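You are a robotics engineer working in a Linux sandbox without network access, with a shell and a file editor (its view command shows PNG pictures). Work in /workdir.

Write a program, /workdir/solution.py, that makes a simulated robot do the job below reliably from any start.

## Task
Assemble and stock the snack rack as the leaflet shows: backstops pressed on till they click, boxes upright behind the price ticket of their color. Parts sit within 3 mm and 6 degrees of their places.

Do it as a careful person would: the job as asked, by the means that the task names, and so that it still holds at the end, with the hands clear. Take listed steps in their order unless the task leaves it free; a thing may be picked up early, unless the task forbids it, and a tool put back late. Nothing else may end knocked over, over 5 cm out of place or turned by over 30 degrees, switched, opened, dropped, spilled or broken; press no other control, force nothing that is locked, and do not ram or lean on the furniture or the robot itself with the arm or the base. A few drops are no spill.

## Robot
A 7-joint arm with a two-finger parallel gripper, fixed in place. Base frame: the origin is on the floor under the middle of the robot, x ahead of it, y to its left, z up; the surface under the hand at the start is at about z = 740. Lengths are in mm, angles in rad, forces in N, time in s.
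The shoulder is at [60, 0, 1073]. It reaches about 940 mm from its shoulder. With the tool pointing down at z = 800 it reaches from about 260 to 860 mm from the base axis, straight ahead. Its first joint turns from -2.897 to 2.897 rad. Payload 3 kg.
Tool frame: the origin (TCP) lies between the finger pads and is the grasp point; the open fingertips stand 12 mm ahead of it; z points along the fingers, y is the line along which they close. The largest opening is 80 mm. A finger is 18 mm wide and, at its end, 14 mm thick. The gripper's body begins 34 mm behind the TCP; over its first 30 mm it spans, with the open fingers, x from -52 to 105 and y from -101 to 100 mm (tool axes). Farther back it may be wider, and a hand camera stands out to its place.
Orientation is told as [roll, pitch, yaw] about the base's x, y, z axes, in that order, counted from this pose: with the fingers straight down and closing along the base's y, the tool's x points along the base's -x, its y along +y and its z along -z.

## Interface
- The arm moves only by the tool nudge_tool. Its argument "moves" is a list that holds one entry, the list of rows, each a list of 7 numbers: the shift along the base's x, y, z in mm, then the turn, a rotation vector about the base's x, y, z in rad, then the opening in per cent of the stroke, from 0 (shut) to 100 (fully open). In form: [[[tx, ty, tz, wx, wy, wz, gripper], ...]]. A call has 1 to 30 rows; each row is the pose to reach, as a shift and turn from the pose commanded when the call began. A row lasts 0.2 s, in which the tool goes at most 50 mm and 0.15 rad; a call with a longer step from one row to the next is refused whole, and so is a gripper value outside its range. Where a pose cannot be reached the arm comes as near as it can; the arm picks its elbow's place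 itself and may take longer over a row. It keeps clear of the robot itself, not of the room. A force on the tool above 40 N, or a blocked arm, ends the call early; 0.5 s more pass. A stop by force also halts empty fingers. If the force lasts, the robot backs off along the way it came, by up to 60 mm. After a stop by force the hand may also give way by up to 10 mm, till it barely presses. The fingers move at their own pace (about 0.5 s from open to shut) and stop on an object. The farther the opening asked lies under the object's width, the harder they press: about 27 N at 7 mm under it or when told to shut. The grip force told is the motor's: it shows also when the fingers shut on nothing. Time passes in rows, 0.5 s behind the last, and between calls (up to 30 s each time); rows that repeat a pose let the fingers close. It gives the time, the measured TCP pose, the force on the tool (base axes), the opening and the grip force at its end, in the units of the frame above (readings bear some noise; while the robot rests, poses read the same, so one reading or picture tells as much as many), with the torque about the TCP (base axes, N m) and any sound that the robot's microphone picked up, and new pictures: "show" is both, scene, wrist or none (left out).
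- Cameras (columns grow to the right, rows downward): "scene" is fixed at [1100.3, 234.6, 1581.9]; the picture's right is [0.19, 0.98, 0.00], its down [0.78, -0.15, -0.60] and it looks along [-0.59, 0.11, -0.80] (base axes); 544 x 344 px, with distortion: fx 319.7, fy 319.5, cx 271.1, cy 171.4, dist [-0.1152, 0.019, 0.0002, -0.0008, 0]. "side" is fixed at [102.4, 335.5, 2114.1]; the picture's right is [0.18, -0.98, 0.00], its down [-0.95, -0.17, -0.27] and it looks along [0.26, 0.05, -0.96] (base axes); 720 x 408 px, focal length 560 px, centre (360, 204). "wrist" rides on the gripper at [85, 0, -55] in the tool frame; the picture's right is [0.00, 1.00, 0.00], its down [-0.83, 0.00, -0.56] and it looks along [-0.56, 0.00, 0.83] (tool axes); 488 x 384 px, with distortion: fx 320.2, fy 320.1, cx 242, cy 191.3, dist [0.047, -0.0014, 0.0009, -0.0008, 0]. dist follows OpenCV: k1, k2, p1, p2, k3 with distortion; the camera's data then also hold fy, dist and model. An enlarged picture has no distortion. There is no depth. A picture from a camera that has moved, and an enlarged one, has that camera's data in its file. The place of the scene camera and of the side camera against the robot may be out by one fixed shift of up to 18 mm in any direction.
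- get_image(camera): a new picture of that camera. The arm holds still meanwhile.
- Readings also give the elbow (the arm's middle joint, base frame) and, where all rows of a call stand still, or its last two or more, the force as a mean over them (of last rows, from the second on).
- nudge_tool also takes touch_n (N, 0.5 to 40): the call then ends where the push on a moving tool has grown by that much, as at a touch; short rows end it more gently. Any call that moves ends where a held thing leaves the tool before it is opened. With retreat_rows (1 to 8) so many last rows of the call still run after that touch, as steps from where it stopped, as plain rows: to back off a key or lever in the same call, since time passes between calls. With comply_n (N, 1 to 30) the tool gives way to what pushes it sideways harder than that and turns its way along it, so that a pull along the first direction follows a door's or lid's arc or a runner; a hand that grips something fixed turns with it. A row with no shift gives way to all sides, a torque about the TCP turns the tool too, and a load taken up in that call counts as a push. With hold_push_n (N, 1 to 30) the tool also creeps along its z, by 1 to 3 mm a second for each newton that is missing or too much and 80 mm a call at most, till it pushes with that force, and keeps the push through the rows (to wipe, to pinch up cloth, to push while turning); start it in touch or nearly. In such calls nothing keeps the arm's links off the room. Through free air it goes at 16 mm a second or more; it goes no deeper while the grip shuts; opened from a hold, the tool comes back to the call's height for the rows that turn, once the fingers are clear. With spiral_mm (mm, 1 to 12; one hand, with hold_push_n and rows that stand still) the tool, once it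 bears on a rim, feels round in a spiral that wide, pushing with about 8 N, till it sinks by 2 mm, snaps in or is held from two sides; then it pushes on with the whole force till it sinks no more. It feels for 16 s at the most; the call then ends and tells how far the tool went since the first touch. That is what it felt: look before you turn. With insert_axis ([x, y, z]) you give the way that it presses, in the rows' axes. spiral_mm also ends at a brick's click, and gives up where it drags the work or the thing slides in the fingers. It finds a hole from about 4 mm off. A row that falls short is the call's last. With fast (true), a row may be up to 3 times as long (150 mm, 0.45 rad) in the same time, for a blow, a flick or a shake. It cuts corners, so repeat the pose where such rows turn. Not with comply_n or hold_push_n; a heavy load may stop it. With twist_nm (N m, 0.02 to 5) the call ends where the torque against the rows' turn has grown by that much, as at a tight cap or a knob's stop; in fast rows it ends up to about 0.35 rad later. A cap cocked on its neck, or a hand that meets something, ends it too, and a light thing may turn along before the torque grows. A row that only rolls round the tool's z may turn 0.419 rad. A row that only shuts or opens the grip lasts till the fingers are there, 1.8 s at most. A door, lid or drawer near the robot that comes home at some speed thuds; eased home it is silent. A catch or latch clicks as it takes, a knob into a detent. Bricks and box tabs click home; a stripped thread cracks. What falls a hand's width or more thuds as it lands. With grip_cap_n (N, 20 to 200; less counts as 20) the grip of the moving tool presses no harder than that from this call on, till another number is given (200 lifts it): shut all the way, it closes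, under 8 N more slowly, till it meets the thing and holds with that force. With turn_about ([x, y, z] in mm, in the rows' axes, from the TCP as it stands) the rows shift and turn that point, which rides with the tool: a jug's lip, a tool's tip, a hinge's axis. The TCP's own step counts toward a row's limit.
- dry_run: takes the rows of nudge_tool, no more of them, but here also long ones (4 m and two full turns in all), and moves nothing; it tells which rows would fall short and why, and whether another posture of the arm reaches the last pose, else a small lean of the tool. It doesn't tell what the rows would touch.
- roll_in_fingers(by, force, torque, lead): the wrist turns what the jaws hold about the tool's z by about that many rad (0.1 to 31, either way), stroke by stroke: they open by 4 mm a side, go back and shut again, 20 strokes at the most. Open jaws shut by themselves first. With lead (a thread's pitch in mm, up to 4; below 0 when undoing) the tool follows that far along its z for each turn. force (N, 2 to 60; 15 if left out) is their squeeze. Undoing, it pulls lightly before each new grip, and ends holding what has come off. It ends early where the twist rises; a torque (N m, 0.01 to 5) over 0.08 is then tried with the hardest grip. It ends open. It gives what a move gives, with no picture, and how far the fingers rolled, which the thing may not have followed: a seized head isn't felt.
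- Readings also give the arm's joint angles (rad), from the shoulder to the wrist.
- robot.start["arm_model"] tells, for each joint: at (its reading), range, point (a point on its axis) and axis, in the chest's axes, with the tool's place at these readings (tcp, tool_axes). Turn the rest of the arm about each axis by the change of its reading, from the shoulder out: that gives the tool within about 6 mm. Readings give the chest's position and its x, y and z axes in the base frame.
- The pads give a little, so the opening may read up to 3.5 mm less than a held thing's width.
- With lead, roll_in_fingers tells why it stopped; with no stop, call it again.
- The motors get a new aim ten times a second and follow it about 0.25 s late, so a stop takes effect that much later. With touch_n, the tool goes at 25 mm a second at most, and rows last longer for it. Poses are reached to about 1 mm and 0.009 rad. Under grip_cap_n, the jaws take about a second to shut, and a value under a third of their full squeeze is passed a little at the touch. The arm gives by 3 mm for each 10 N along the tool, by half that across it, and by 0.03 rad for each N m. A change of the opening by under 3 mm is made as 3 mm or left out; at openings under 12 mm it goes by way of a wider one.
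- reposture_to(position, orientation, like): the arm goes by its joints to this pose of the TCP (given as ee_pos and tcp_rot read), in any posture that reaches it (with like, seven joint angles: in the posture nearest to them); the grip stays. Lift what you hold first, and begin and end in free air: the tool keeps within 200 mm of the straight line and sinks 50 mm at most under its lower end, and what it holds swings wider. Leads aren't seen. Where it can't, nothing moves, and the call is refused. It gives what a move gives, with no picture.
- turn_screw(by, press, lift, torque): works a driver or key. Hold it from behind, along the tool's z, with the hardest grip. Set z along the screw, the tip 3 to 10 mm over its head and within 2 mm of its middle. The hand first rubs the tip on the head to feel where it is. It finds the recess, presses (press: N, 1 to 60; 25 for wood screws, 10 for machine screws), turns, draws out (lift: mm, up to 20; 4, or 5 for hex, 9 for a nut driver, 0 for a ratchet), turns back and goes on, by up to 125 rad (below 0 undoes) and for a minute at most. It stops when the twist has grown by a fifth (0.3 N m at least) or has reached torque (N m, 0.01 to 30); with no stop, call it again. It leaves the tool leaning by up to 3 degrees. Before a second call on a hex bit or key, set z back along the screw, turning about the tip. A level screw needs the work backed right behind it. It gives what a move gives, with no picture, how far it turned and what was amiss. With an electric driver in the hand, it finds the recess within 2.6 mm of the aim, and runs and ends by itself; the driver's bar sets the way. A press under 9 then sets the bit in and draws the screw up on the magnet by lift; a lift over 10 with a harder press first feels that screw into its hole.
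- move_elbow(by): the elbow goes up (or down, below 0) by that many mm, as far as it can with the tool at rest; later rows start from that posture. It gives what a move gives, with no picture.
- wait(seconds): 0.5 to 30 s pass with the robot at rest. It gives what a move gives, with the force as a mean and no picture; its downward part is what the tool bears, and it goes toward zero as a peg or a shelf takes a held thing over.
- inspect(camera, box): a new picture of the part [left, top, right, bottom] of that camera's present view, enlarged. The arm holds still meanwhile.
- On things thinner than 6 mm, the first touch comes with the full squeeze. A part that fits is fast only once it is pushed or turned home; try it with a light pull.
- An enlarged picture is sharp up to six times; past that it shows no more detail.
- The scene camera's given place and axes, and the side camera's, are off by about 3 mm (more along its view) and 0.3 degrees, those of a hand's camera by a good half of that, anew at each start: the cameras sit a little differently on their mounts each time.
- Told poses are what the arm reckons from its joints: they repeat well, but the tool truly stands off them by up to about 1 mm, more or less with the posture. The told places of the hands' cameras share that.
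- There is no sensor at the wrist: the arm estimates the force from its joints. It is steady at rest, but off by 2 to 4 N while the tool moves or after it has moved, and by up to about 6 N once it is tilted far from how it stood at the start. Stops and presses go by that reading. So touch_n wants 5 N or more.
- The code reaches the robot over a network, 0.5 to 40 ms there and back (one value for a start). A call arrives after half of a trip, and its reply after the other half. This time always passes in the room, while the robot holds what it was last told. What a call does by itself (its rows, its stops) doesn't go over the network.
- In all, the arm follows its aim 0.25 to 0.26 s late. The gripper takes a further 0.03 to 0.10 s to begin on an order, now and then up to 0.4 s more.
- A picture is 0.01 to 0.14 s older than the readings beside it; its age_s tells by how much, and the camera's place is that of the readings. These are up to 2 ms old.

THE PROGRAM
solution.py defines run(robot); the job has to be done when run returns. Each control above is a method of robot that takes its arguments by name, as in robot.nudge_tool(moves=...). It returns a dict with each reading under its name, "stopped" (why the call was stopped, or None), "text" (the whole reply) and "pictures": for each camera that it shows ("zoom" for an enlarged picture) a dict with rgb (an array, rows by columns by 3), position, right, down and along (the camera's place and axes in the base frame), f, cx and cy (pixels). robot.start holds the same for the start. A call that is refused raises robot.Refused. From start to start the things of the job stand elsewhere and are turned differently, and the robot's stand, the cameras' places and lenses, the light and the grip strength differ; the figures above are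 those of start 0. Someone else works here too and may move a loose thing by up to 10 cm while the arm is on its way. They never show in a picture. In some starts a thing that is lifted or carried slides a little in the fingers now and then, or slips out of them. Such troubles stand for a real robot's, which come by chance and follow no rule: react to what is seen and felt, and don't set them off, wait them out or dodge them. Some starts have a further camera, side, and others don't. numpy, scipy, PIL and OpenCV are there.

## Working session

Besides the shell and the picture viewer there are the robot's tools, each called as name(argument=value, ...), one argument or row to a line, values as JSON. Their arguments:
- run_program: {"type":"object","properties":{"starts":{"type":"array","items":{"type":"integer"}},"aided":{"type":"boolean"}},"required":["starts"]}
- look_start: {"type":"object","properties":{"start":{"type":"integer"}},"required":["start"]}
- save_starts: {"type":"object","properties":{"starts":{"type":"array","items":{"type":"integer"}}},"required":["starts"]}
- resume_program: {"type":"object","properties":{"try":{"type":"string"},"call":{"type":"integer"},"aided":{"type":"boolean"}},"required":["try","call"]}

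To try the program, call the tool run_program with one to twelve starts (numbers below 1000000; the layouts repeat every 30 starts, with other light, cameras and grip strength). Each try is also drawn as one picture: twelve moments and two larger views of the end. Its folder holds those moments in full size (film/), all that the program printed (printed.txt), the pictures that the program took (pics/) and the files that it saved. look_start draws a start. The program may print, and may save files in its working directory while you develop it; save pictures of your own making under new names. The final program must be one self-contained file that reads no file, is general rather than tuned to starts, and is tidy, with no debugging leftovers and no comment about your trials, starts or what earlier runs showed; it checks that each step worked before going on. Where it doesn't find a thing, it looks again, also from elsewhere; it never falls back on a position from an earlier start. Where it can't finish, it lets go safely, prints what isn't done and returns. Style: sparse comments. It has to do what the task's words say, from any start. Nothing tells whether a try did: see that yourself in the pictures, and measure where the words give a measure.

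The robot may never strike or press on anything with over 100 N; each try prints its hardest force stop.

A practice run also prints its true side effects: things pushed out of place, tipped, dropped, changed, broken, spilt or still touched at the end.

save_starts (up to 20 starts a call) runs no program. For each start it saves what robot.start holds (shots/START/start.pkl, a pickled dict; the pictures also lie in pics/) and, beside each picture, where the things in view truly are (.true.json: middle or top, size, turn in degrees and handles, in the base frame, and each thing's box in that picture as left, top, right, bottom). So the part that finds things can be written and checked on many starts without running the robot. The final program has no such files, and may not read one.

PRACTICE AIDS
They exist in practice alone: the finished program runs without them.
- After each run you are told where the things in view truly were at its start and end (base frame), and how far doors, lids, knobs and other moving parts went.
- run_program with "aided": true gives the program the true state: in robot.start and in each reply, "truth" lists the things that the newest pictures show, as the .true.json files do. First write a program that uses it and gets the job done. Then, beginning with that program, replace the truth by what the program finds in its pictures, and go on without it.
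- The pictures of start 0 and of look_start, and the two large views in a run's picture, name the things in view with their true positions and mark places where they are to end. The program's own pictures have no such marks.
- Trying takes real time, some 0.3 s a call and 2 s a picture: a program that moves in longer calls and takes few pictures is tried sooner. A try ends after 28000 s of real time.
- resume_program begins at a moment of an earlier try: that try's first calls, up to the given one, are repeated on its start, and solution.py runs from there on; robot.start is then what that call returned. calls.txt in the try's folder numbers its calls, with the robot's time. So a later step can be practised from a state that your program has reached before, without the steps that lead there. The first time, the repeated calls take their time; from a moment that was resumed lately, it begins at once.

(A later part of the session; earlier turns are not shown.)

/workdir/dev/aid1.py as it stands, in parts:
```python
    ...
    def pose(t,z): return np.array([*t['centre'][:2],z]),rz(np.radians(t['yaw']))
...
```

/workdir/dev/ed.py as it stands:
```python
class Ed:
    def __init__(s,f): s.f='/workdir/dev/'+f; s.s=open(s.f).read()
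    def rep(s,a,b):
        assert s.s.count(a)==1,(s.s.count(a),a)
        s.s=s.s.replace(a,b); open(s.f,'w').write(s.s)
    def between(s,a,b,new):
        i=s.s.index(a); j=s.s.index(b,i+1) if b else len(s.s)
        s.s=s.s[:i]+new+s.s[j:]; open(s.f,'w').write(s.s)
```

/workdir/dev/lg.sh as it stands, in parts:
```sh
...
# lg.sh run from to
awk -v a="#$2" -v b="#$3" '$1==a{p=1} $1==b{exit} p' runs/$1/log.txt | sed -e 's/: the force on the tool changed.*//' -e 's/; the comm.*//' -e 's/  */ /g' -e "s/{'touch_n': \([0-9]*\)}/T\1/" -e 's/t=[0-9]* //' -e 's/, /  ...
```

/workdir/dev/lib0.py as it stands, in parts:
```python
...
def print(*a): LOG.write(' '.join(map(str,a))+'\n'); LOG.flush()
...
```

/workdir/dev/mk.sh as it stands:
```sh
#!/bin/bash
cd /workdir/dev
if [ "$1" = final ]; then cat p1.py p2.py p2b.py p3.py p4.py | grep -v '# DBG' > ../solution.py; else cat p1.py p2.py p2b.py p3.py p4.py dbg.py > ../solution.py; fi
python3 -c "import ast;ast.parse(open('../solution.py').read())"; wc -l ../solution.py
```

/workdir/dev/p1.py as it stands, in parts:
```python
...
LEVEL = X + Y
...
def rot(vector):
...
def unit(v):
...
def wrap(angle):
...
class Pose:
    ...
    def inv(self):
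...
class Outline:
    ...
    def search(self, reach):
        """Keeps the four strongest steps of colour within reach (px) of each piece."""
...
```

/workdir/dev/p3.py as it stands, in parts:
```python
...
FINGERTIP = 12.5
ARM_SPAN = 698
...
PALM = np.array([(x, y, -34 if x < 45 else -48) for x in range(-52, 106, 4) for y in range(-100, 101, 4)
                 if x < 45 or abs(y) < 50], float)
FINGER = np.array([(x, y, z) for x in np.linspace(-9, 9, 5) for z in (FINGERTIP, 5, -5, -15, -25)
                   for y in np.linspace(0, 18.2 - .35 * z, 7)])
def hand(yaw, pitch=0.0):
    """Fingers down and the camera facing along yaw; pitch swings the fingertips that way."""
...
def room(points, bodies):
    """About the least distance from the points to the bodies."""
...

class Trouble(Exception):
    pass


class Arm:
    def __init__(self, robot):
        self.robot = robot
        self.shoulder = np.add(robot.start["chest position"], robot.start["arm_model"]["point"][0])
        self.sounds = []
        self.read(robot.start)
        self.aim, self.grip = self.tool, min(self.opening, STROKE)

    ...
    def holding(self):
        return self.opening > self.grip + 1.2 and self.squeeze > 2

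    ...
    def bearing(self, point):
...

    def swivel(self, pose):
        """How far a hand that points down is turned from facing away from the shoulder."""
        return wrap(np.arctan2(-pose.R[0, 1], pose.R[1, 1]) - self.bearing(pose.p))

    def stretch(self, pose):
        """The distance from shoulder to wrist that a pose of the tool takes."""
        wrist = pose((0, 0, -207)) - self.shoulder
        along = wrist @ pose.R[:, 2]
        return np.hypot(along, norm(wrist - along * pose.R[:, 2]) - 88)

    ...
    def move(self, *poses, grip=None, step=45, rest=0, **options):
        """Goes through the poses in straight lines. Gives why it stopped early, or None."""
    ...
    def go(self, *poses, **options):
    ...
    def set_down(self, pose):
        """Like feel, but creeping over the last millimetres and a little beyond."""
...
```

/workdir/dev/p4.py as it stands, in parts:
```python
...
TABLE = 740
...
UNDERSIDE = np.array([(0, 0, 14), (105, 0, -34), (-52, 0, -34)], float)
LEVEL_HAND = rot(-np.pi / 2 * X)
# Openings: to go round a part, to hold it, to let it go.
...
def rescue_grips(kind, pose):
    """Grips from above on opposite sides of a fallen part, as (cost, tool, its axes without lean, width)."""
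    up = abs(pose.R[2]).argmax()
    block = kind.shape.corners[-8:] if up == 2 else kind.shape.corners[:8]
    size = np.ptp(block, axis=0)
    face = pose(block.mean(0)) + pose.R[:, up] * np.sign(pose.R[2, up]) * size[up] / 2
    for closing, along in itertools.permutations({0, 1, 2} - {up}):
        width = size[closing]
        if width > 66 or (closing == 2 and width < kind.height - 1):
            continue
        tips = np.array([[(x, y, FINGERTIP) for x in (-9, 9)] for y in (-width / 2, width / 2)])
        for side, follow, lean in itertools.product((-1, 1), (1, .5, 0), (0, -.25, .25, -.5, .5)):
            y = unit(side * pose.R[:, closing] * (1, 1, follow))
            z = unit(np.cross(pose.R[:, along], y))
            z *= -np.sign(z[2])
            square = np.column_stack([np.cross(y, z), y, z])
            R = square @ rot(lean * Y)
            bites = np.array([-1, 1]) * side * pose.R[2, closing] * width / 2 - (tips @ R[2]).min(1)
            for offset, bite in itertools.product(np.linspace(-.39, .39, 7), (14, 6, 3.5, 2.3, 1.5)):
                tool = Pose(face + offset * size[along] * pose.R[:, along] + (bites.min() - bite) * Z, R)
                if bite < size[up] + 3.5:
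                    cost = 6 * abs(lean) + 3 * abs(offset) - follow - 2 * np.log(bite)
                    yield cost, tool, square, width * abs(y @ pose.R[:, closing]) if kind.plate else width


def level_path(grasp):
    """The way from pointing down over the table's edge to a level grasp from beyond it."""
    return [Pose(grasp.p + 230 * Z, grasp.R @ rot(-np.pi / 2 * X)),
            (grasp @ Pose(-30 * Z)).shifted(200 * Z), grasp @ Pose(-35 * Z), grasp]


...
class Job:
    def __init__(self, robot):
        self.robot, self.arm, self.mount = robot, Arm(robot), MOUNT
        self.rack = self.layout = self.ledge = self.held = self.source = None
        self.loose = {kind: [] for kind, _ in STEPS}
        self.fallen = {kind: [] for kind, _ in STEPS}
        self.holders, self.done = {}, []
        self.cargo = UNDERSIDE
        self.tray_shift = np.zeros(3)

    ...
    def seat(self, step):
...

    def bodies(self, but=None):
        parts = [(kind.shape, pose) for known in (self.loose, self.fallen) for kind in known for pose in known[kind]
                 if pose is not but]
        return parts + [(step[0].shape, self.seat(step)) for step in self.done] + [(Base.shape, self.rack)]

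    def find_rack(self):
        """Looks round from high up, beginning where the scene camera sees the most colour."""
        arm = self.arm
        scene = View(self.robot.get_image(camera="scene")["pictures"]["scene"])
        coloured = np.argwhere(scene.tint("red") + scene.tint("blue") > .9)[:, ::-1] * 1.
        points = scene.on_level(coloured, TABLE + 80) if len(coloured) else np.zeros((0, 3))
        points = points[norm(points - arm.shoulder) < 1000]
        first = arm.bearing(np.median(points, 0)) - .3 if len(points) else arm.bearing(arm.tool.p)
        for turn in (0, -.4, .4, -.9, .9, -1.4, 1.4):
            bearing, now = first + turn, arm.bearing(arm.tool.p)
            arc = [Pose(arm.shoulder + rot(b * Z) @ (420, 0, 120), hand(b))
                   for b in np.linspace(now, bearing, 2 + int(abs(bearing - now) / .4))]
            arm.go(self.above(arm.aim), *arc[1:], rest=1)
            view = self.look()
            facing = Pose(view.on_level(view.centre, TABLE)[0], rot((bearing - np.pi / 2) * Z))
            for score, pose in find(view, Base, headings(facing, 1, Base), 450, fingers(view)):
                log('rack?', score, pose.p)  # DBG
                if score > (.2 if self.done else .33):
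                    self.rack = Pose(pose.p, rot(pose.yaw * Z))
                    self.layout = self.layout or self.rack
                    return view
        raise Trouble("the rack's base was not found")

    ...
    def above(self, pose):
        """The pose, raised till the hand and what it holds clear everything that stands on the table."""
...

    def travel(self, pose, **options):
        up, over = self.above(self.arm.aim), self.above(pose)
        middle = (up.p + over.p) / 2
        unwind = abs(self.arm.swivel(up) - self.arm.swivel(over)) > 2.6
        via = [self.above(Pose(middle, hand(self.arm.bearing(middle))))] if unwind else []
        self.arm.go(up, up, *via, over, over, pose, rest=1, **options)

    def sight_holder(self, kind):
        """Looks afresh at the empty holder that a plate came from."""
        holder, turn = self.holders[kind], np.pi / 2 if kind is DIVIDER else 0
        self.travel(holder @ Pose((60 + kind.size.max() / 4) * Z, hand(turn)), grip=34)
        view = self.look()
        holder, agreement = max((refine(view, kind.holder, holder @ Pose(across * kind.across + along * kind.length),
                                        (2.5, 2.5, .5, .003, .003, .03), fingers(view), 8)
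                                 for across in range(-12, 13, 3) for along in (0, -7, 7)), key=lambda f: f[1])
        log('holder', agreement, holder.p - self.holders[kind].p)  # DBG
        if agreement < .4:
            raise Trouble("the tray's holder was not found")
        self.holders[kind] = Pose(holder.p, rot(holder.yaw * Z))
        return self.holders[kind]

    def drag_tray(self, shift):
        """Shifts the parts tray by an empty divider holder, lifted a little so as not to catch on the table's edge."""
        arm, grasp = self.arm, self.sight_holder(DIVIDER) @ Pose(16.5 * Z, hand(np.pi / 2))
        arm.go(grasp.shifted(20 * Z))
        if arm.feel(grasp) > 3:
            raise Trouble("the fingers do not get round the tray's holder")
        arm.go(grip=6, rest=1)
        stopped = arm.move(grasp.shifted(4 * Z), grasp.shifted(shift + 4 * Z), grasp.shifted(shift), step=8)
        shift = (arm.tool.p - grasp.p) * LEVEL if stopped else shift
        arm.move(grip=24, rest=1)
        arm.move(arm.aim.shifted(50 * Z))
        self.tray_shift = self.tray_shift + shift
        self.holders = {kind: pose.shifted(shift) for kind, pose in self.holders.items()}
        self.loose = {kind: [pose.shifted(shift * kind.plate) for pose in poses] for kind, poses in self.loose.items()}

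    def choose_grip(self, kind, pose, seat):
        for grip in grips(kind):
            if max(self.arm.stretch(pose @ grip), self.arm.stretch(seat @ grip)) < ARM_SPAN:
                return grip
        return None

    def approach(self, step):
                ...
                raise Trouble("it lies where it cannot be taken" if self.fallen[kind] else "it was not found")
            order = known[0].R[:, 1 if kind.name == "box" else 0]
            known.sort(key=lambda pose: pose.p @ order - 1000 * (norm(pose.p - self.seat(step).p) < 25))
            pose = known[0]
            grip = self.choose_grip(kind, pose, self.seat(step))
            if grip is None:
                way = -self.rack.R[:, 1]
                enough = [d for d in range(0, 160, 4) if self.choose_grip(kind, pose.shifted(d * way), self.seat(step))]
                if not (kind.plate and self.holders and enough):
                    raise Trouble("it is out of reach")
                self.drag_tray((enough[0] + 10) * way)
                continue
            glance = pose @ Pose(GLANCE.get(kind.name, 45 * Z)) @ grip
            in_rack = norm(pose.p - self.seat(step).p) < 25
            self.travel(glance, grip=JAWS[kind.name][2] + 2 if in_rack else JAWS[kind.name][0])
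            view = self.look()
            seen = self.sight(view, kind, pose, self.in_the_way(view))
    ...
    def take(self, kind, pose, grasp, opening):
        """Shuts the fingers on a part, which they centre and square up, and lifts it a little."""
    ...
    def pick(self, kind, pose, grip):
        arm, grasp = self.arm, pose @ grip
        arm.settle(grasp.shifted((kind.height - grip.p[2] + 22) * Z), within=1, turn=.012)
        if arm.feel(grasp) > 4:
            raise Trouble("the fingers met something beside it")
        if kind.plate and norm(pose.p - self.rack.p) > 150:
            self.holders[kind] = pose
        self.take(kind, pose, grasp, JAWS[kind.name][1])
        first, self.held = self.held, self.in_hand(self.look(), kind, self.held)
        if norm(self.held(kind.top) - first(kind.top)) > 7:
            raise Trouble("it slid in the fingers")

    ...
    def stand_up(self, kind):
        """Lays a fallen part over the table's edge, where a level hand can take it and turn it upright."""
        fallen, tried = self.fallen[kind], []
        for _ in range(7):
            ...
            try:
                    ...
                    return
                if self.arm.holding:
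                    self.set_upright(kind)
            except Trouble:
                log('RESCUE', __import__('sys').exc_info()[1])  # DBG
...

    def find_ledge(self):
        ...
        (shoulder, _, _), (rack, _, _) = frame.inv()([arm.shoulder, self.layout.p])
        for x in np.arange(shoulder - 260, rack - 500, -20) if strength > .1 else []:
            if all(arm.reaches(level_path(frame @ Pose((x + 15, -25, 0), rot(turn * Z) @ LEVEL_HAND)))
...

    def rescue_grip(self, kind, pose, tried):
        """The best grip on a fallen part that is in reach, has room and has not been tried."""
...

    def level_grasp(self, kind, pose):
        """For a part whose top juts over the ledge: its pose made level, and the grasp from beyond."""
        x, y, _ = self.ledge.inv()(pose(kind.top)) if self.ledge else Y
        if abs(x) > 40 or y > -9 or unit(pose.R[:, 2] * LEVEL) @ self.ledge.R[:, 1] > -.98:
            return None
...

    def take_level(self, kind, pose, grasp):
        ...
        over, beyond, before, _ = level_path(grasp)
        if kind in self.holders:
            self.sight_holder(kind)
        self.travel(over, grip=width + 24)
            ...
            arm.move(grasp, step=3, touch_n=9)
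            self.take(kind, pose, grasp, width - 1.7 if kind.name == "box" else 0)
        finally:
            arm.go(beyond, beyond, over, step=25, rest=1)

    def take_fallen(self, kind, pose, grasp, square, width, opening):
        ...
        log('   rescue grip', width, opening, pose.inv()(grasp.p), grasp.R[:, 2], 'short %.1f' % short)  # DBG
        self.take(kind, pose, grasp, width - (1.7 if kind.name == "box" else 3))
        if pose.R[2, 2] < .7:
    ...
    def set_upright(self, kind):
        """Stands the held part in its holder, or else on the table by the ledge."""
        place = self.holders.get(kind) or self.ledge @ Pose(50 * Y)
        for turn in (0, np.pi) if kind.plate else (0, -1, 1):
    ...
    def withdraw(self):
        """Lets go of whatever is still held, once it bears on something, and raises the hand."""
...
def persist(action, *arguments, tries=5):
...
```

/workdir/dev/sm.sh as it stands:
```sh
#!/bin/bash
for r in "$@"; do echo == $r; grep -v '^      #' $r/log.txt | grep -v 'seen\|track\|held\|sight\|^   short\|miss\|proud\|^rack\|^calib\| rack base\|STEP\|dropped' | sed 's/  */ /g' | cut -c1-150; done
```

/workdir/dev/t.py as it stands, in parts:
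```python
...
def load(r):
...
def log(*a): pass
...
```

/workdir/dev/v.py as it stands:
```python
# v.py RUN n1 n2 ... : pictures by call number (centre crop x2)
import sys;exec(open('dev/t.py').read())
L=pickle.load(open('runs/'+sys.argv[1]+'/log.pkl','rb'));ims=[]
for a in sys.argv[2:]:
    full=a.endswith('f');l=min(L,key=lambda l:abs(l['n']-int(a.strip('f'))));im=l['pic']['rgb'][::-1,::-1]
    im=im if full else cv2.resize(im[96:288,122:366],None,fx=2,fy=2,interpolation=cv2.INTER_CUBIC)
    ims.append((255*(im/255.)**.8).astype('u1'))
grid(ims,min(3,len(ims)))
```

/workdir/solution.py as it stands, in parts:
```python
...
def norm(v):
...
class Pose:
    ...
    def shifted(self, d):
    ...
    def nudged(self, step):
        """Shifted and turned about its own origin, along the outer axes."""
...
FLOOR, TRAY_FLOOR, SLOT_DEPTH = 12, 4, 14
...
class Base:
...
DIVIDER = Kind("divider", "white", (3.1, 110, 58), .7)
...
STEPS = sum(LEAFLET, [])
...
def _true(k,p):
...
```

```bash
cd /workdir; bash dev/sm.sh runs/020_*
```

```text
== runs/020_start63
FELL divider [175. -2. 12.] 77
 fallen? 0.89 divider err [-0.4 0.5 -0. ] yaw 1.0 tilt 76.1/77
 ledge 0.36905436515808177 420.0 412.3542747700571
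 fallen? 0.88 divider err [-0.3 0.7 0.1] yaw 1.6 tilt 76.0/77
RESULT ok white divider
FELL backstop [-390. -170. 20.] 104
 fallen? 0.80 backstop err [-0.8 -0.4 1.3] yaw -0.3 tilt 106.1/104
 fallen? 0.78 backstop err [-0.6 0.6 1.2] yaw -0.5 tilt 107.0/104
 rescue grip 33.5 51.5 [-0.01 12.36 6.83] [ 0.2 0.21 -0.96] short -4.0
 fallen? 0.85 backstop err [-0.9 -0.2 0.5] yaw -0.2 tilt 89.7/90
RESULT ok yellow backstop
FELL fence [275. 153. 17.] 117
 fallen? 0.85 fence err [-0.8 -0.9 0.3] yaw -0.3 tilt 114.2/117
 fallen? 0.83 fence err [-0.7 -0.8 0.1] yaw -0.2 tilt 114.4/117
 rescue grip 47.37054306687736 65.37054306687736 [ 0.01 -0.37 26.69] [-0. 0. -1.] short -3.5
RESCUE it is not in the fingers
 fallen? 0.86 fence err [-0.6 -0.8 0.8] yaw -0.2 tilt 114.2/117
 rescue grip 47.42945589895286 65.42945589895285 [30.23 -0.41 26.67] [-0. 0. -1.] short -3.2
RESCUE it is not in the fingers
 fallen? 0.84 fence err [-0.3 -0.6 0.8] yaw -0.2 tilt 114.1/117
 rescue grip 47.4647603051389 65.4647603051389 [-30.22 -0.45 26.65] [-0. 0. -1.] short -3.4
RESCUE it is not in the fingers
 fallen? 0.85 fence err [-0.4 -0.8 1.2] yaw -0.0 tilt 114.0/117
 rescue grip 47.4862997154024 65.4862997154024 [60.45 -0.45 26.65] [-0. 0. -1.] short -3.3
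RESCUE it is not in the fingers
 fallen? 0.86 fence err [-0.6 -0.7 0.7] yaw -0.1 tilt 114.1/117
 rescue grip 47.471197025012366 65.47119702501237 [ 0. -0.43 26.66] [-0. 0. -1.] short -3.6
RESCUE it is not in the fingers
 fallen? 0.85 fence err [-0.4 -0.8 0.8] yaw 0.0 tilt 114.1/117
 rescue grip 47.48001644847277 65.48001644847277 [30.23 -0.45 26.65] [-0. 0. -1.] short -3.4
RESCUE it is not in the fingers
 fallen? 0.87 fence err [-0.8 -0.5 0.8] yaw -0.1 tilt 114.0/117
 rescue grip 47.5201165721536 65.5201165721536 [-30.23 -0.49 26.63] [ 0. -0. -1.] short -3.1
RESCUE it is not in the fingers
AGAIN do it lies where it cannot be taken
 fallen? 0.84 fence err [-1.7 -1.8 -0.3] yaw 0.1 tilt 114.6/117
 rescue grip 47.28324024164056 65.28324024164056 [ 0.01 2. 27.79] [-0. 0. -1.] short -2.3
RESCUE it is not in the fingers
 fallen? 0.85 fence err [-0.7 -1. 0.5] yaw -0.1 tilt 114.1/117
 rescue grip 47.4496398794567 65.4496398794567 [30.23 -0.41 26.67] [-0. 0. -1.] short -3.7
RESCUE it is not in the fingers
 fallen? 0.87 fence err [-1.4 -0.4 1. ] yaw -0.1 tilt 113.9/117
 rescue grip 47.531563892694564 65.53156389269456 [-30.22 -0.49 26.63] [-0. 0. -1.] short -3.2
RESCUE it is not in the fingers
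 fallen? 0.83 fence err [-1.5 -1.9 -0.3] yaw 0.1 tilt 114.5/117
 rescue grip 47.300626950921725 65.30062695092172 [-60.43 1.97 27.77] [-0. 0. -1.] short -2.7
RESCUE it is not in the fingers
 fallen? 0.87 fence err [-0.8 -0.4 0.4] yaw 0.4 tilt 114.0/117
 rescue grip 47.48810938548674 65.48810938548674 [-0. -0.46 26.64] [ 0. -0. -1.] short -3.4
RESCUE it is not in the fingers
 fallen? 0.86 fence err [-1.3 -0.8 0.7] yaw 0.4 tilt 114.0/117
 rescue grip 47.491167212720754 65.49116721272075 [30.22 -0.46 26.64] [ 0. -0. -1.] short -3.5
RESCUE it is not in the fingers
 fallen? 0.83 fence err [-1.1 -2.1 -0. ] yaw 0.4 tilt 114.7/117
AGAIN do it lies where it cannot be taken
RESULT FAIL black fence it lies where it cannot be taken
FELL mints [-376. 1. 18.] 90
 fallen? 0.73 mints err [-1.3 1.6 -0.3] yaw 0.8 tilt 90.9/90
 fallen? 0.75 mints err [-1.1 2. -0.4] yaw 0.4 tilt 90.2/90
RESULT ok green box
 fallen? 0.77 green price err [-0.6 1.9 1.1] yaw 0.1 tilt 4.1/0
FELL green price [282. 55. 5.] 90
 fallen? 0.84 green price err [-0.7 0.2 0.6] yaw -179.6 tilt 93.9/90
 fallen? 0.84 green price err [-0.8 -0. 0.8] yaw -179.6 tilt 94.1/90
 rescue grip 49.40000000000001 67.4 [-0.13 10.88 17.02] [ 0.07 0.03 -1. ] short 22.9
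RESCUE it is not in the fingers
 fallen? 0.84 green price err [-0.5 -1. 0.1] yaw -179.7 tilt 95.1/90
 rescue grip 35.36564671883975 44.36564671883975 [19.17 10.76 16.86] [ 0.04 0.02 -1. ] short 0.9
RESCUE it is not in the fingers
 fallen? 0.83 green price err [-0.7 -0.6 -0.1] yaw -179.7 tilt 94.9/90
 rescue grip 49.395831555480086 62.395831555480086 [-0.26 11.25 7.65] [-0.16 -0.02 -0.99] short 24.2
RESCUE it is not in the fingers
 fallen? 0.86 green price err [-1. -0.2 0.9] yaw -179.6 tilt 94.7/90
AGAIN do it lies where it cannot be taken
 fallen? 0.84 green price err [-1.1 -0.3 0.6] yaw -179.7 tilt 94.7/90
 rescue grip 49.4 67.4 [-0.18 10.96 16.91] [ 0.08 0.03 -1. ] short -0.0
 fallen? 0.85 green price err [ 0.1 -0.5 0.4] yaw -179.7 tilt 91.1/90
 rescue grip 35.4 53.4 [-0.15 11.62 17.51] [ 0. 0.02 -1. ] short -2.2
 fallen? 0.88 green price err [-0.7 -0.4 0.3] yaw 180.0 tilt 90.9/90
RESCUE out of reach
AGAIN do out of reach
RESULT FAIL green ticket out of reach
real 967 cpu 147
== runs/020_start70
FELL divider [241. -43. 15.] 109
 fallen? 0.90 divider err [-1.6 0.3 -0.6] yaw 178.5 tilt 72.2/109
AGAIN do no edge of the table was found to turn it at
AGAIN do no edge of the table was found to turn it at
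RESULT FAIL white divider no edge of the table was found to turn it at
FELL backstop [-381. -13. 36.] 0
 fallen? 0.84 backstop err [0.2 0.3 0.3] yaw -0.2 tilt 0.3/0
RESULT ok yellow backstop
holder 0.28920103048779283 [-0.09 0.71 0.01]
AGAIN do the tray's holder was not found
holder 0.2821386535079436 [0.04 0.63 0.03]
AGAIN do the tray's holder was not found
holder 0.29429693192473483 [-0. 0.72 0.03]
AGAIN do the tray's holder was not found
RESULT FAIL black fence the tray's holder was not found
FELL almonds [-327. 77. 18.] 90
 fallen? 0.74 almonds err [ 0.2 -0.6 0.3] yaw -0.0 tilt 90.5/90
AGAIN do no edge of the table was found to turn it at
AGAIN do no edge of the table was found to turn it at
RESULT FAIL blue box no edge of the table was found to turn it at
FELL red price [368. -70. 5.] 90
 fallen? 0.86 red price err [ 0.5 -0.7 0.1] yaw 0.4 tilt 93.0/90
AGAIN do no edge of the table was found to turn it at
AGAIN do no edge of the table was found to turn it at
RESULT FAIL red ticket no edge of the table was found to turn it at
real 193 cpu 15
```

```bash
cd /workdir; grep -n -B3 -A3 'rescue grip' runs/020_start63/log.txt | sed -e 's/: the force on the tool changed.*//' -e 's/; the comm.*//' -e 's/  */ /g' -e "s/{'touch_n': \([0-9]*\)}/T\1/" -e 's/t=[0-9]* //' -e 's/, / /g'| cut -c1-130 | grep -v 'pic ' > /tmp/g; sed -n 9,16p /tmp/g; tail -32 /tmp/g; tail -16 runs/020_start63/log.txt | sed 's/  */ /g' | cut -c1-200
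```

```text
258- #198 1 [-0.5 -0.1 -0.1] g65.4 [724.0 265.2 782.9] F [-0.4 1.4 0.9] w 65.1 0.0 
259- #199 4 [ -0.1 0.1 -19. ] g65.4 T7 [724.3 265.5 763.4] F [-1.9 0.0 2.2] w 65.1 0.0 
260- #200 7 [ 0. 0. -8.] g65.4 T7 [724.2 265.3 756.2] F [-2.4 3.2 1.6] w 65.1 0.6 
261: rescue grip 47.37054306687736 65.37054306687736 [ 0.01 -0.37 26.69] [-0. 0. -1.] short -3.5
262- #201 2 [0. 0. 0.] g44.4 [724.3 265.2 756.2] F [-0.8 2.9 2.7] w 45.2 17.5 
263-RESCUE it is not in the fingers
264- #202 1 [ 0. 0. -1.7] g44.4 T7 [724.3 265.2 756.2] F [-1.8 2.6 4.9] w 45.2 17.9 
--
--
664- #524 1 [-0.2 -0.6 -0.3] g44.4 [656.3 178.8 779.4] F [-0.4 3.1 0.2] w 43.7 0.1 
665- #525 4 [ 1. 0.4 -19. ] g44.4 T7 [657.0 179.5 760.5] F [-0.6 0.9 -0.4] w 43.7 0.1 
666- #526 7 [ 0. 0. -8.] g44.4 T7 [657.1 179.8 757.5] F [1.1 1.7 0.2] w 43.7 0.3 ['stopped in row 7
667: rescue grip 35.36564671883975 44.36564671883975 [19.17 10.76 16.86] [ 0.04 0.02 -1. ] short 0.9
668- #527 2 [0. 0. 0.] g32.4 [657.0 179.7 757.9] F [0.8 2.1 -0.5] w 32.8 0.1 
669-RESCUE it is not in the fingers
670- #528 8 [ 0. 0. 184.5] g32.4 [656.0 179.1 941.2] F [0.8 1.1 -1.4] w 32.8 0.1 
--
681- #538 1 [ 0. 0. -10.] g62.4 [668.8 200.7 782.7] F [-0.6 2.5 3.6] w 62.8 0.1 
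682- #539 4 [ -4.1 -0.5 -18.7] g62.4 T7 [669.3 201.2 782.5] F [-0.7 1.9 1.4] w 62.8 0.1 ['stopped in row 3
683- #540 5 [ -4.4 -0.5 -20. ] g62.4 T9 [669.6 201.7 782.7] F [1.5 1.9 1.0] w 62.8 0.0 ['stopped in row 3
684: rescue grip 49.395831555480086 62.395831555480086 [-0.26 11.25 7.65] [-0.16 -0.02 -0.99] short 24.2
685- #541 2 [0. 0. 0.] g46.4 [668.6 200.9 782.5] F [0.3 3.7 0.3] w 46.8 0.1 
686-RESCUE it is not in the fingers
687- #542 7 [ 0. 0. 159.] g46.4 [668.8 201.1 941.2] F [0.3 2.6 -1.6] w 46.8 0.0 
--
713- #564 4 [ 1.9 0.8 -18.9] g67.4 T7 [654.0 198.3 779.8] F [0.2 1.8 -0.6] w 67.9 0.1 ['stopped in row 2
714- #565 4 [ 1.8 0.8 -18.2] g67.4 T9 [656.1 199.3 762.2] F [0.3 2.8 -2.3] w 67.9 0.0 
715- #566 7 [ 0. 0. -8.] g67.4 T7 [655.7 199.1 757.6] F [-2.3 2.5 0.0] w 67.9 0.0 ['stopped in row 7
716: rescue grip 49.4 67.4 [-0.18 10.96 16.91] [ 0.08 0.03 -1. ] short -0.0
717- #567 2 [0. 0. 0.] g46.4 [655.7 199.1 757.6] F [-1.1 3.5 -1.4] w 49.1 17.9 
718- #568 4 [ 0. 0. 43.] g46.4 [655.6 198.9 800.6] F [0.3 1.9 1.0] w 49.1 17.7 
719- #569 25 [-670.4 320. -15. ] g46.4 [-14.9 518.7 785.5] F [0.7 0.8 -0.7] w 49.1 18.2 
--
736- #585 1 [ 0. 0. -10.] g53.4 [-11.6 522.0 776.6] F [1.4 1.8 -0.7] w 53.0 0.1 
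737- #586 4 [ 0.1 0.6 -19. ] g53.4 T7 [-11.7 522.5 757.6] F [2.9 1.6 0.3] w 53.0 0.0 
738- #587 7 [ 0. 0. -8.] g53.4 T7 [-10.8 522.4 751.9] F [0.4 3.2 -0.7] w 53.0 0.0 ['stopped in row 7
739: rescue grip 35.4 53.4 [-0.15 11.62 17.51] [ 0. 0.02 -1. ] short -2.2
740- #588 2 [0. 0. 0.] g32.4 [-11.9 522.2 752.0] F [0.6 2.4 -2.3] w 35.1 18.5 
741- #589 4 [ 0. 0. 45.2] g32.4 [-11.7 522.3 796.9] F [0.0 2.5 -1.4] w 35.1 18.0 
742- #590 9 [ -3.6 -3.8 -13. ] g32.4 [-15.1 518.1 783.9] F [-0.9 0.9 -0.6] w 35.1 17.9 
 #598 pic 158 wrist
 #599 t=1035 12 [ -19.2 45.9 -143.4] g57.0 [-26.1, 506.5, 926.5] F [0.9, 0.5, -0.6] w 56.9 0.0 
 #600 pic 159 wrist
 #601 t=1038 12 [11.7 -3.7 0. ] g57.0 [-13.8, 503.3, 926.4] F [0.8, 2.9, 0.1] w 56.9 0.0 
 #602 pic 160 wrist
 #603 t=1040 12 [10.1 6.9 0. ] g57.0 [-4.0, 510.3, 926.2] F [0.3, 3.2, 0.2] w 56.9 0.2 
 #604 pic 161 wrist
 fallen? 0.88 green price err [-0.7 -0.4 0.3] yaw 180.0 tilt 90.9/90
 #605 t=1047 27 [ 708.7 -387.2 -109.9] g34.0 [546.9, 208.5, 891.8] F [0.2, 1.8, -1.5] w 33.9 0.1 ['out of reach, approached as far as the arm can: row 19 (row 19: joint ']
RESCUE out of reach
 #606 t=1048 3 [ 0. 0. 60.] g34.0 [546.5, 209.3, 952.0] F [-1.9, 0.5, -0.8] w 33.9 0.2 
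 #607 t=1049 28 [-554.2 253.4 118.1] g34.0 [542.4, 211.4, 952.8] F [-1.2, 0.1, 0.2] w 33.9 0.1 ['out of reach, approached as far as the arm can: row 3 (row 3: joint 2,']
AGAIN do out of reach
RESULT FAIL green ticket out of reach
 #608 t=1050 3 [ 0. 0. 60.] g34.0 [542.4, 211.6, 1012.1] F [-0.6, 1.6, 0.2] w 33.9 0.1 
real 967 cpu 147
```

```bash
cd /workdir; python3 - <<'EOF'
import pickle,numpy as np,glob
np.set_printoptions(suppress=True,precision=2,linewidth=190)
T=pickle.load(open('/workdir/runs/020_start63/tr.pkl','rb'))
for t in T[::40]+T[-6:]: print(t['n'],t['p'],t['rot'],np.array(t['q']))
d=pickle.load(open('shots/3/start.pkl','rb'));print(d['arm_model']['range'])
Q=np.array([t['q'] for r in glob.glob('runs/016*') for t in pickle.load(open(r+'/tr.pkl','rb'))]);print(Q.min(0),Q.max(0))
EOF
```

```text
2 [325.6, 325.4, 1192.8] [-0.004, 0.0, 0.885] [ 1.   -0.45 -0.09  2.21 -0.04  1.38  0.04]
74 [419.8, 423.1, 822.1] [-0.002, -0.003, 0.688] [ 0.91  0.44 -0.04  2.2   0.03  0.5   0.16]
130 [-29.9, 504.7, 974.5] [-0.002, 0.0, 2.353] [ 1.16  0.03  0.59  2.31 -0.02  0.81 -0.59]
177 [724.3, 238.5, 881.8] [-0.05, 0.08, -0.702] [ 0.53  0.76 -0.26  1.44  0.26  1.06  0.9 ]
233 [698.4, 281.3, 763.2] [0.002, 0.002, -0.773] [ 0.64  0.91 -0.27  1.54  0.32  0.73  1.01]
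285 [734.9, 232.1, 756.1] [0.0, 0.002, -0.768] [ 0.59  0.99 -0.32  1.44  0.38  0.78  0.9 ]
337 [728.6, 224.1, 756.1] [0.0, 0.005, -0.768] [ 0.6   0.97 -0.34  1.48  0.41  0.77  0.87]
389 [700.3, 238.8, 756.0] [0.0, 0.0, -0.762] [ 0.64  0.9  -0.32  1.6   0.39  0.7   0.9 ]
445 [217.9, 674.7, 926.7] [0.002, 0.305, 1.34] [ 1.23  0.82  0.17  1.17 -0.12  1.47  0.06]
508 [650.2, 197.4, 791.5] [0.014, -0.072, 0.182] [ 0.51  0.64 -0.18  1.97  0.24  0.47 -0.02]
564 [654.0, 198.3, 779.8] [0.024, -0.077, 0.202] [ 0.36  0.66 -0.04  1.96  0.08  0.44  0.06]
601 [-13.8, 503.3, 926.4] [0.007, 0.302, 1.721] [ 0.95  0.33  0.79  2.1  -0.24  1.12  0.18]
603 [-4.0, 510.3, 926.2] [0.005, 0.302, 2.623] [ 0.92  0.32  0.87  2.16 -0.53  1.06 -0.5 ]
605 [546.9, 208.5, 891.8] [0.086, 0.045, -1.4] [-1.01  1.4   1.55  2.24 -1.5   1.37 -3.64]
606 [546.5, 209.3, 952.0] [0.087, 0.045, -1.402] [-0.98  1.58  1.75  2.22 -1.52  1.64 -3.64]
607 [542.4, 211.4, 952.8] [0.087, 0.045, -1.393] [-0.95  1.72  1.81  2.23 -1.61  1.77 -3.64]
608 [542.4, 211.6, 1012.1] [0.085, 0.045, -1.393] [-0.94  1.57  1.89  2.18 -1.44  1.75 -3.64]
[[-2.86234, 2.86234], [-1.72788, 1.72788], [-2.86234, 2.86234], [0.10472, 3.03687], [-2.86234, 2.86234], [-0.57596, 3.12414], [-3.64774, 2.07694]]
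[-0.29 -0.48 -1.13  0.72 -2.02 -0.48 -2.08] [2.01 1.23 0.77 2.77 2.13 1.83 1.86]
```

```bash
cd /workdir; python3 - <<'EOF'
import sys;sys.path.insert(0,'dev')
from ed import Ed
e=Ed('p3.py')
e.rep("return self.opening > self.grip + 1.2 and self.squeeze > 2","return self.opening > 1.2 and self.squeeze > 4")
e.between("    def swivel(","    def stretch(",'''    def swivel(self, pose):
        """About how far from the middle of its range the last joint turns for a hand that points down."""
        return wrap(np.arctan2(-pose.R[0, 1], pose.R[1, 1]) - self.bearing(pose.p) + self.mid_roll)

''')
e.rep("        self.sounds = []\n","        self.mid_roll = np.mean(robot.start[\"arm_model\"][\"range\"][-1])\n        self.sounds = []\n")
e=Ed('p4.py')
e.between("    def travel(","    def sight_holder(",'''    def travel(self, pose, **options):
        """Goes up, across and down, turning the way round that the wrist allows."""
        arm = self.arm
        up, over = self.above(arm.aim), self.above(pose)
        yaws = [arm.bearing(end.p) + arm.swivel(end) - arm.mid_roll for end in (up, over)]
        via = [self.above(Pose((up.p + over.p) / 2, hand(np.mean(yaws))))] if np.ptp(yaws) > 2.6 else []
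        arm.go(up, up, *via, over, over, pose, rest=1, **options)

''')
e.rep("LEVEL_HAND = rot(-np.pi / 2 * X)","SLANT = .28\nLEVEL_HAND = rot(-(np.pi / 2 + SLANT) * X)")
e.rep("grasp.R @ rot(-np.pi / 2 * X)","grasp.R @ rot((SLANT - np.pi / 2) * X)")
e.rep("np.arange(shoulder - 260, rack - 500, -20)","np.arange(shoulder - 200, rack - 520, -20)")
e.rep('''            self.take(kind, pose, grasp, width - 1.7 if kind.name == "box" else 0)
''','''            hinge = Pose(pose.p * LEVEL + self.ledge.p * Z)
            raised = hinge @ Pose(R=rot(-SLANT * grasp.R[:, 0])) @ hinge.inv()
            arm.go(raised @ grasp, step=5)
            self.take(kind, raised @ pose, raised @ grasp, width - 1.7 if kind.name == "box" else 0)
''')
e.rep('''        self.take(kind, pose, grasp, width - (1.7''','''        if short > 5:
            raise Trouble("the fingers met something beside it")
        self.take(kind, pose, grasp, width - (1.7''')
e.rep("        if abs(x) > 40 or y > -9","        log('   at ledge', round(x), round(y), round(unit(pose.R[:, 2] * LEVEL) @ self.ledge.R[:, 0], 2))  # DBG\n        if abs(x) > 40 or y > -9")
e.rep("x, y, _ = self.ledge.inv()(pose(kind.top)) if self.ledge else Y","x, y, _ = self.ledge.inv()(pose(kind.top))")
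EOF
python3 - <<'EOF'
import re,glob,collections
import numpy as np
E=[];H=collections.defaultdict(list)
for f in glob.glob('/workdir/runs/01[56]*/log.txt'):
    for l in open(f):
        m=re.search(r' g([\d.]+) .* w ([-\d.]+) ([-\d.]+)',l)
        if m:
            g,w,s=map(float,m.groups());H[(round(g),w>g+1.2)].append(s)
for k in sorted(H): print(k,len(H[k]),np.percentile(H[k],[0,1,50,99,100]).round(1))
EOF
python3 dev/v.py 020_start70 $(grep -B1 '^holder' runs/020_start70/log.txt | grep pic | head -1| sed 's/ *#\([0-9]*\) .*/\1/')f
```

```text
(0, False) 321 [15.5 18.  27.2 33.5 33.7]
(0, True) 1564 [22.3 22.7 34.9 43.2 43.8]
(6, True) 64 [16.  16.1 20.1 22.2 22.5]
(16, False) 224 [0.  0.  0.1 0.2 0.2]
(24, False) 80 [0.  0.  0.1 0.2 0.2]
(26, False) 221 [0.  0.  0.1 0.2 0.2]
(26, True) 13 [0.  0.  0.  0.2 0.2]
(34, False) 96 [0.  0.  0.1 0.2 0.2]
(38, False) 326 [0.  0.  0.1 0.2 0.2]
(40, False) 12 [0.  0.  0.1 0.1 0.1]
(47, False) 2 [0.  0.  0.1 0.2 0.2]
(47, True) 469 [15.6 16.  18.8 23.  36.9]
(50, False) 238 [0.  0.  0.  0.2 0.3]
(55, False) 8 [0.  0.  0.  0.2 0.2]
(55, True) 925 [ 5.8  6.6  9.7 15.4 16. ]
(57, False) 216 [0.  0.  0.1 0.2 0.6]
(59, False) 40 [0.  0.  0.  0.2 0.2]
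(61, False) 557 [0.  0.  0.1 0.2 0.3]
(63, False) 33 [0.  0.  0.1 0.2 0.2]
(64, False) 197 [0.  0.  0.1 0.2 0.2]
(69, False) 488 [0.  0.  0.1 0.2 0.2]
(80, False) 146 [0.  0.  0.1 0.2 0.3]
```

View /workdir/m.png

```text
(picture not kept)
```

```bash
cd /workdir; python3 - <<'EOF'
import sys;sys.path.insert(0,'dev')
from ed import Ed
e=Ed('p3.py')
e.rep("self.squeeze > 4","self.squeeze > 2")
e.rep("class Trouble(",'''def has_room(tool, opening, bodies, floor):
    jaws = tool(np.vstack([(FINGER + opening / 2 * Y) * (1, side, 1) for side in (-1, 1)]))
    return jaws[:, 2].min() > floor - .5 and room(jaws, bodies) > 0 and room(tool(PALM), bodies) > 3


class Trouble(''')
e=Ed('p4.py')
e.rep("        self.holders, self.done = {}, []\n","        self.holders = {kind: [] for kind, _ in STEPS if kind.plate}\n        self.done = []\n")
e.between("    def bodies(","    def find_rack(",'''    def bodies(self, but=None):
        parts = [(kind.shape, pose) for known in (self.loose, self.fallen) for kind in known for pose in known[kind]
                 if pose is not but]
        parts += [(kind.holder, pose) for kind in self.holders for pose in self.holders[kind] + self.loose[kind]]
        return parts + [(step[0].shape, self.seat(step)) for step in self.done] + [(Base.shape, self.rack)]

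''')
e.rep("holder, turn = self.holders[kind], np.pi","holder, turn = self.holders[kind][-1], np.pi")
e.rep("holder.p - self.holders[kind].p)","holder.p - self.holders[kind][-1].p)")
e.rep("        self.holders[kind] = Pose(holder.p, rot(holder.yaw * Z))\n        return self.holders[kind]\n","        self.holders[kind][-1] = Pose(holder.p, rot(holder.yaw * Z))\n        return self.holders[kind][-1]\n")
e.between("        self.holders = {kind: pose.shifted(shift)","\n    def choose_grip",'''        for known, kind in itertools.product((self.holders, self.loose), self.holders):
            known[kind] = [pose.shifted(shift) for pose in known[kind]]
''')
e.rep("kind.plate and self.holders and enough","kind.plate and self.holders[DIVIDER] and enough")
e.rep("            self.holders[kind] = pose\n","            self.holders[kind].append(pose)\n")
e.rep("        if kind in self.holders:\n","        if self.holders.get(kind):\n")
e.rep("place = self.holders.get(kind) or self.ledge @ Pose(50 * Y)","place = (self.holders.get(kind) or [self.ledge @ Pose(50 * Y)])[-1]")
e.rep("np.linspace(-.39, .39, 7), (14","np.linspace(-1, 1, 7) * max(0, .5 - 7 / size[along]), (14")
e.rep('''                else:
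                    return
                if self.arm.holding:''','''                elif not (kind.plate and self.draw_clear(kind, pose)):
                    return
                if self.arm.holding:''')
e.between("    def rescue_grip(","    def level_grasp(",'''    def rescue_grip(self, kind, pose, tried=(), shift=0):
        """The best grip on a fallen part that is in reach, has room and has not been tried."""
        arm, bodies, pose = self.arm, self.bodies(pose), pose.shifted(shift)
        floor = min(pose(kind.shape.corners)[:, 2].min(), TABLE + TRAY_FLOOR)
        for _, tool, square, width in sorted(rescue_grips(kind, pose), key=lambda g: g[0] + abs(arm.swivel(g[1])) / 5):
            new = all(norm(tool.p - other.p) > 12 or abs(tool.R[:, 1] @ other.R[:, 1]) < .7 for other in tried)
            if new and arm.stretch(tool) < ARM_SPAN + 8 and abs(arm.swivel(tool)) < 2.4:
                for opening in width + 18, width + 13, width + 9:
                    if has_room(tool, opening, bodies, floor):
                        return tool, square, width, opening
        return None

    def draw_clear(self, kind, pose):
        """Draws a fallen plate with the fingertips to where there is room to grip it, if there is such a place."""
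        arm, bodies, rim = self.arm, self.bodies(pose), pose(kind.shape.edges[:, 0])
        touches = [Pose(pose(kind.top / 2) + FINGERTIP * Z, hand(arm.bearing(pose.p) + turn, pitch))
                   for turn, pitch in ((0, 0), (.8, 0), (-.8, 0), (1.6, 0), (0, .3), (0, .55))]
        for distance, way in itertools.product((25, -25, 45, -45), (kind.length, Z)):
            shift = unit(pose.R @ way * LEVEL) * distance
            free = [touch for touch in touches if arm.stretch(touch) < ARM_SPAN
                    and all(has_room(touch.shifted(part * shift), 0, bodies, 0) for part in (0, 1))]
            if free and room(rim + shift, bodies) > min(room(rim, bodies), 0) - 2 and self.rescue_grip(kind, pose, (), shift):
                self.travel(free[0].shifted(25 * Z), grip=0)
                arm.set_down(free[0])
                arm.move(arm.aim.shifted(-2.5 * Z))
                log('   draw', shift, arm.move(arm.aim.shifted(1.15 * shift), step=3, touch_n=12) is None)  # DBG
                arm.go(arm.aim.shifted(30 * Z))
                return True
        return False

''')
e.rep('''                log('   draw', shift, arm.move(arm.aim.shifted(1.15 * shift), step=3, touch_n=12) is None)  # DBG
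''','''                arm.move(arm.aim.shifted(1.15 * shift), step=3, touch_n=12)
                log('   draw', shift, arm.tool.p - free[0].p)  # DBG
''')
EOF
cat > dev/x4.py <<'EOF'

def _run(robot):
    job=Job(robot);arm=job.arm;persist(job.calibrate);B=job.rack
    rng=np.random.default_rng(int(abs(B.p[0]*7+B.p[1]*1000)))
    place=job.place
    def drop(step):
        kind=step[0];job.place=place
        d=rng.choice([-1,1])*(job.source.R@kind.across)
        arm.go(arm.aim.nudged(np.append(d*rng.uniform(3,8)+rng.uniform(0,10)*Z,np.cross(Z,d)*(0 if kind.plate else .3)+rng.normal(0,.06,3))))
        g=arm.grip;arm.move(grip=78,rest=3);arm.move(arm.aim.shifted(50*Z));arm.move(grip=g,rest=1)
        n,_=_true(kind,arm.tool.p);t=max([t for t in _TRUTH[0] if n in t['name']],key=lambda t:t['tilt']);log('FELL',n,B.inv()(t['centre']).round(),t['tilt'])
        raise Trouble('dropped')
    def attempt(step):
        try: persist(job.do,step,tries=2);log('RESULT ok',step[0])
        except (Trouble,robot.Refused) as e: log('RESULT FAIL',step[0],e);job.withdraw()
        except Exception: log('RESULT CRASH',_tb.format_exc());job.withdraw()
    first=rng.integers(2)
    for i,dr in ((0,first),(1,1-first),(5,1),(7,1),(10,0),(12+rng.integers(3),1)):
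        job.place=drop if dr else place
        attempt(STEPS[i])
EOF
bash dev/mk.sh; cat dev/x4.py >> solution.py
```

```text
1451 ../solution.py
```

run_program(
  starts=[63,70],
  aided=true,
)

```text
start 63: the program ran to its end; ended at 492 s after 299 calls; force stops 1, the hardest at 40 N; side effects: none; picture: runs/021_start63/film.png
truly, at the start (base frame, mm): snack rack base middle [432.0, 380.0, 780.0], turned -51.0 degrees; front fence middle [729.0, 242.0, 770.0], turned -45.0 degrees; lane divider middle [566.0, 220.0, 773.0], turned -45.0 degrees; lane divider middle [605.0, 182.0, 773.0], turned -45.0 degrees; red price ticket middle [690.0, 111.0, 762.0], turned -45.0 degrees; green price ticket middle [732.0, 154.0, 762.0], turned -45.0 degrees; blue price ticket middle [648.0, 69.0, 762.0], turned -45.0 degrees; box of raisins middle [281.0, 680.0, 794.0], turned -42.0 degrees; box of raisins middle [295.0, 560.0, 794.0], turned -42.0 degrees; box of mints middle [348.0, 620.0, 794.0], turned -42.0 degrees; box of mints middle [161.0, 680.0, 794.0], turned -42.0 degrees; box of almonds middle [214.0, 740.0, 794.0], turned -42.0 degrees; box of almonds middle [228.0, 620.0, 794.0], turned -42.0 degrees; backstop middle [106.0, 616.0, 776.0], turned -42.0 degrees; backstop middle [171.0, 557.0, 776.0], turned -42.0 degrees; backstop middle [237.0, 498.0, 776.0], turned -42.0 degrees
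truly, at the end (base frame, mm): snack rack base middle [432.0, 380.0, 780.0], turned -51.0 degrees; front fence middle [705.0, 227.0, 770.0], turned -42.0 degrees; lane divider middle [421.0, 421.0, 781.0], turned -51.0 degrees; lane divider middle [546.0, 153.0, 755.0], turned 138.0 degrees; red price ticket middle [675.0, 92.0, 770.0], turned -42.0 degrees; green price ticket middle [713.0, 139.0, 762.0], turned -42.0 degrees; blue price ticket middle [631.0, 51.0, 762.0], turned -42.0 degrees; box of raisins middle [399.0, 457.0, 802.0], turned -51.0 degrees; box of raisins middle [287.0, 585.0, 758.0], turned -36.0 degrees; box of mints middle [349.0, 621.0, 794.0], turned -42.0 degrees; box of mints middle [161.0, 680.0, 794.0], turned -42.0 degrees; box of almonds middle [214.0, 740.0, 794.0], turned -42.0 degrees; box of almonds middle [228.0, 620.0, 794.0], turned -42.0 degrees; backstop middle [106.0, 616.0, 776.0], turned -42.0 degrees; backstop middle [171.0, 557.0, 776.0], turned -42.0 degrees; backstop middle [237.0, 498.0, 776.0], turned -42.0 degrees

start 70: the program ran to its end; ended at 504 s after 294 calls; force stops 0; side effects: none; picture: runs/021_start70/film.png
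truly, at the start (base frame, mm): snack rack base middle [565.0, 327.0, 780.0], turned -41.0 degrees; front fence middle [857.0, 175.0, 770.0], turned -42.0 degrees; lane divider middle [696.0, 144.0, 773.0], turned -42.0 degrees; lane divider middle [737.0, 107.0, 773.0], turned -42.0 degrees; red price ticket middle [826.0, 42.0, 762.0], turned -42.0 degrees; green price ticket middle [866.0, 87.0, 762.0], turned -42.0 degrees; blue price ticket middle [786.0, -3.0, 762.0], turned -42.0 degrees; box of raisins middle [435.0, 632.0, 794.0], turned -43.0 degrees; box of raisins middle [447.0, 512.0, 794.0], turned -43.0 degrees; box of mints middle [501.0, 570.0, 794.0], turned -43.0 degrees; box of mints middle [315.0, 635.0, 794.0], turned -43.0 degrees; box of almonds middle [370.0, 693.0, 794.0], turned -43.0 degrees; box of almonds middle [381.0, 573.0, 794.0], turned -43.0 degrees; backstop middle [258.0, 571.0, 776.0], turned -43.0 degrees; backstop middle [323.0, 511.0, 776.0], turned -43.0 degrees; backstop middle [387.0, 451.0, 776.0], turned -43.0 degrees
truly, at the end (base frame, mm): snack rack base middle [566.0, 326.0, 780.0], turned -41.0 degrees; front fence middle [864.0, 171.0, 770.0], turned -41.0 degrees; lane divider middle [548.0, 367.0, 781.0], turned -41.0 degrees; lane divider middle [765.0, 95.0, 755.0], turned -41.0 degrees; red price ticket middle [834.0, 37.0, 762.0], turned -41.0 degrees; green price ticket middle [873.0, 83.0, 762.0], turned -41.0 degrees; blue price ticket middle [795.0, -8.0, 762.0], turned -41.0 degrees; box of raisins middle [435.0, 632.0, 794.0], turned -43.0 degrees; box of raisins middle [447.0, 512.0, 794.0], turned -43.0 degrees; box of mints middle [501.0, 570.0, 794.0], turned -43.0 degrees; box of mints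 middle [315.0, 635.0, 794.0], turned -43.0 degrees; box of almonds middle [370.0, 693.0, 794.0], turned -43.0 degrees; box of almonds middle [381.0, 573.0, 794.0], turned -43.0 degrees; backstop middle [258.0, 571.0, 776.0], turned -43.0 degrees; backstop middle [323.0, 511.0, 776.0], turned -43.0 degrees; backstop middle [387.0, 451.0, 776.0], turned -43.0 degrees
```

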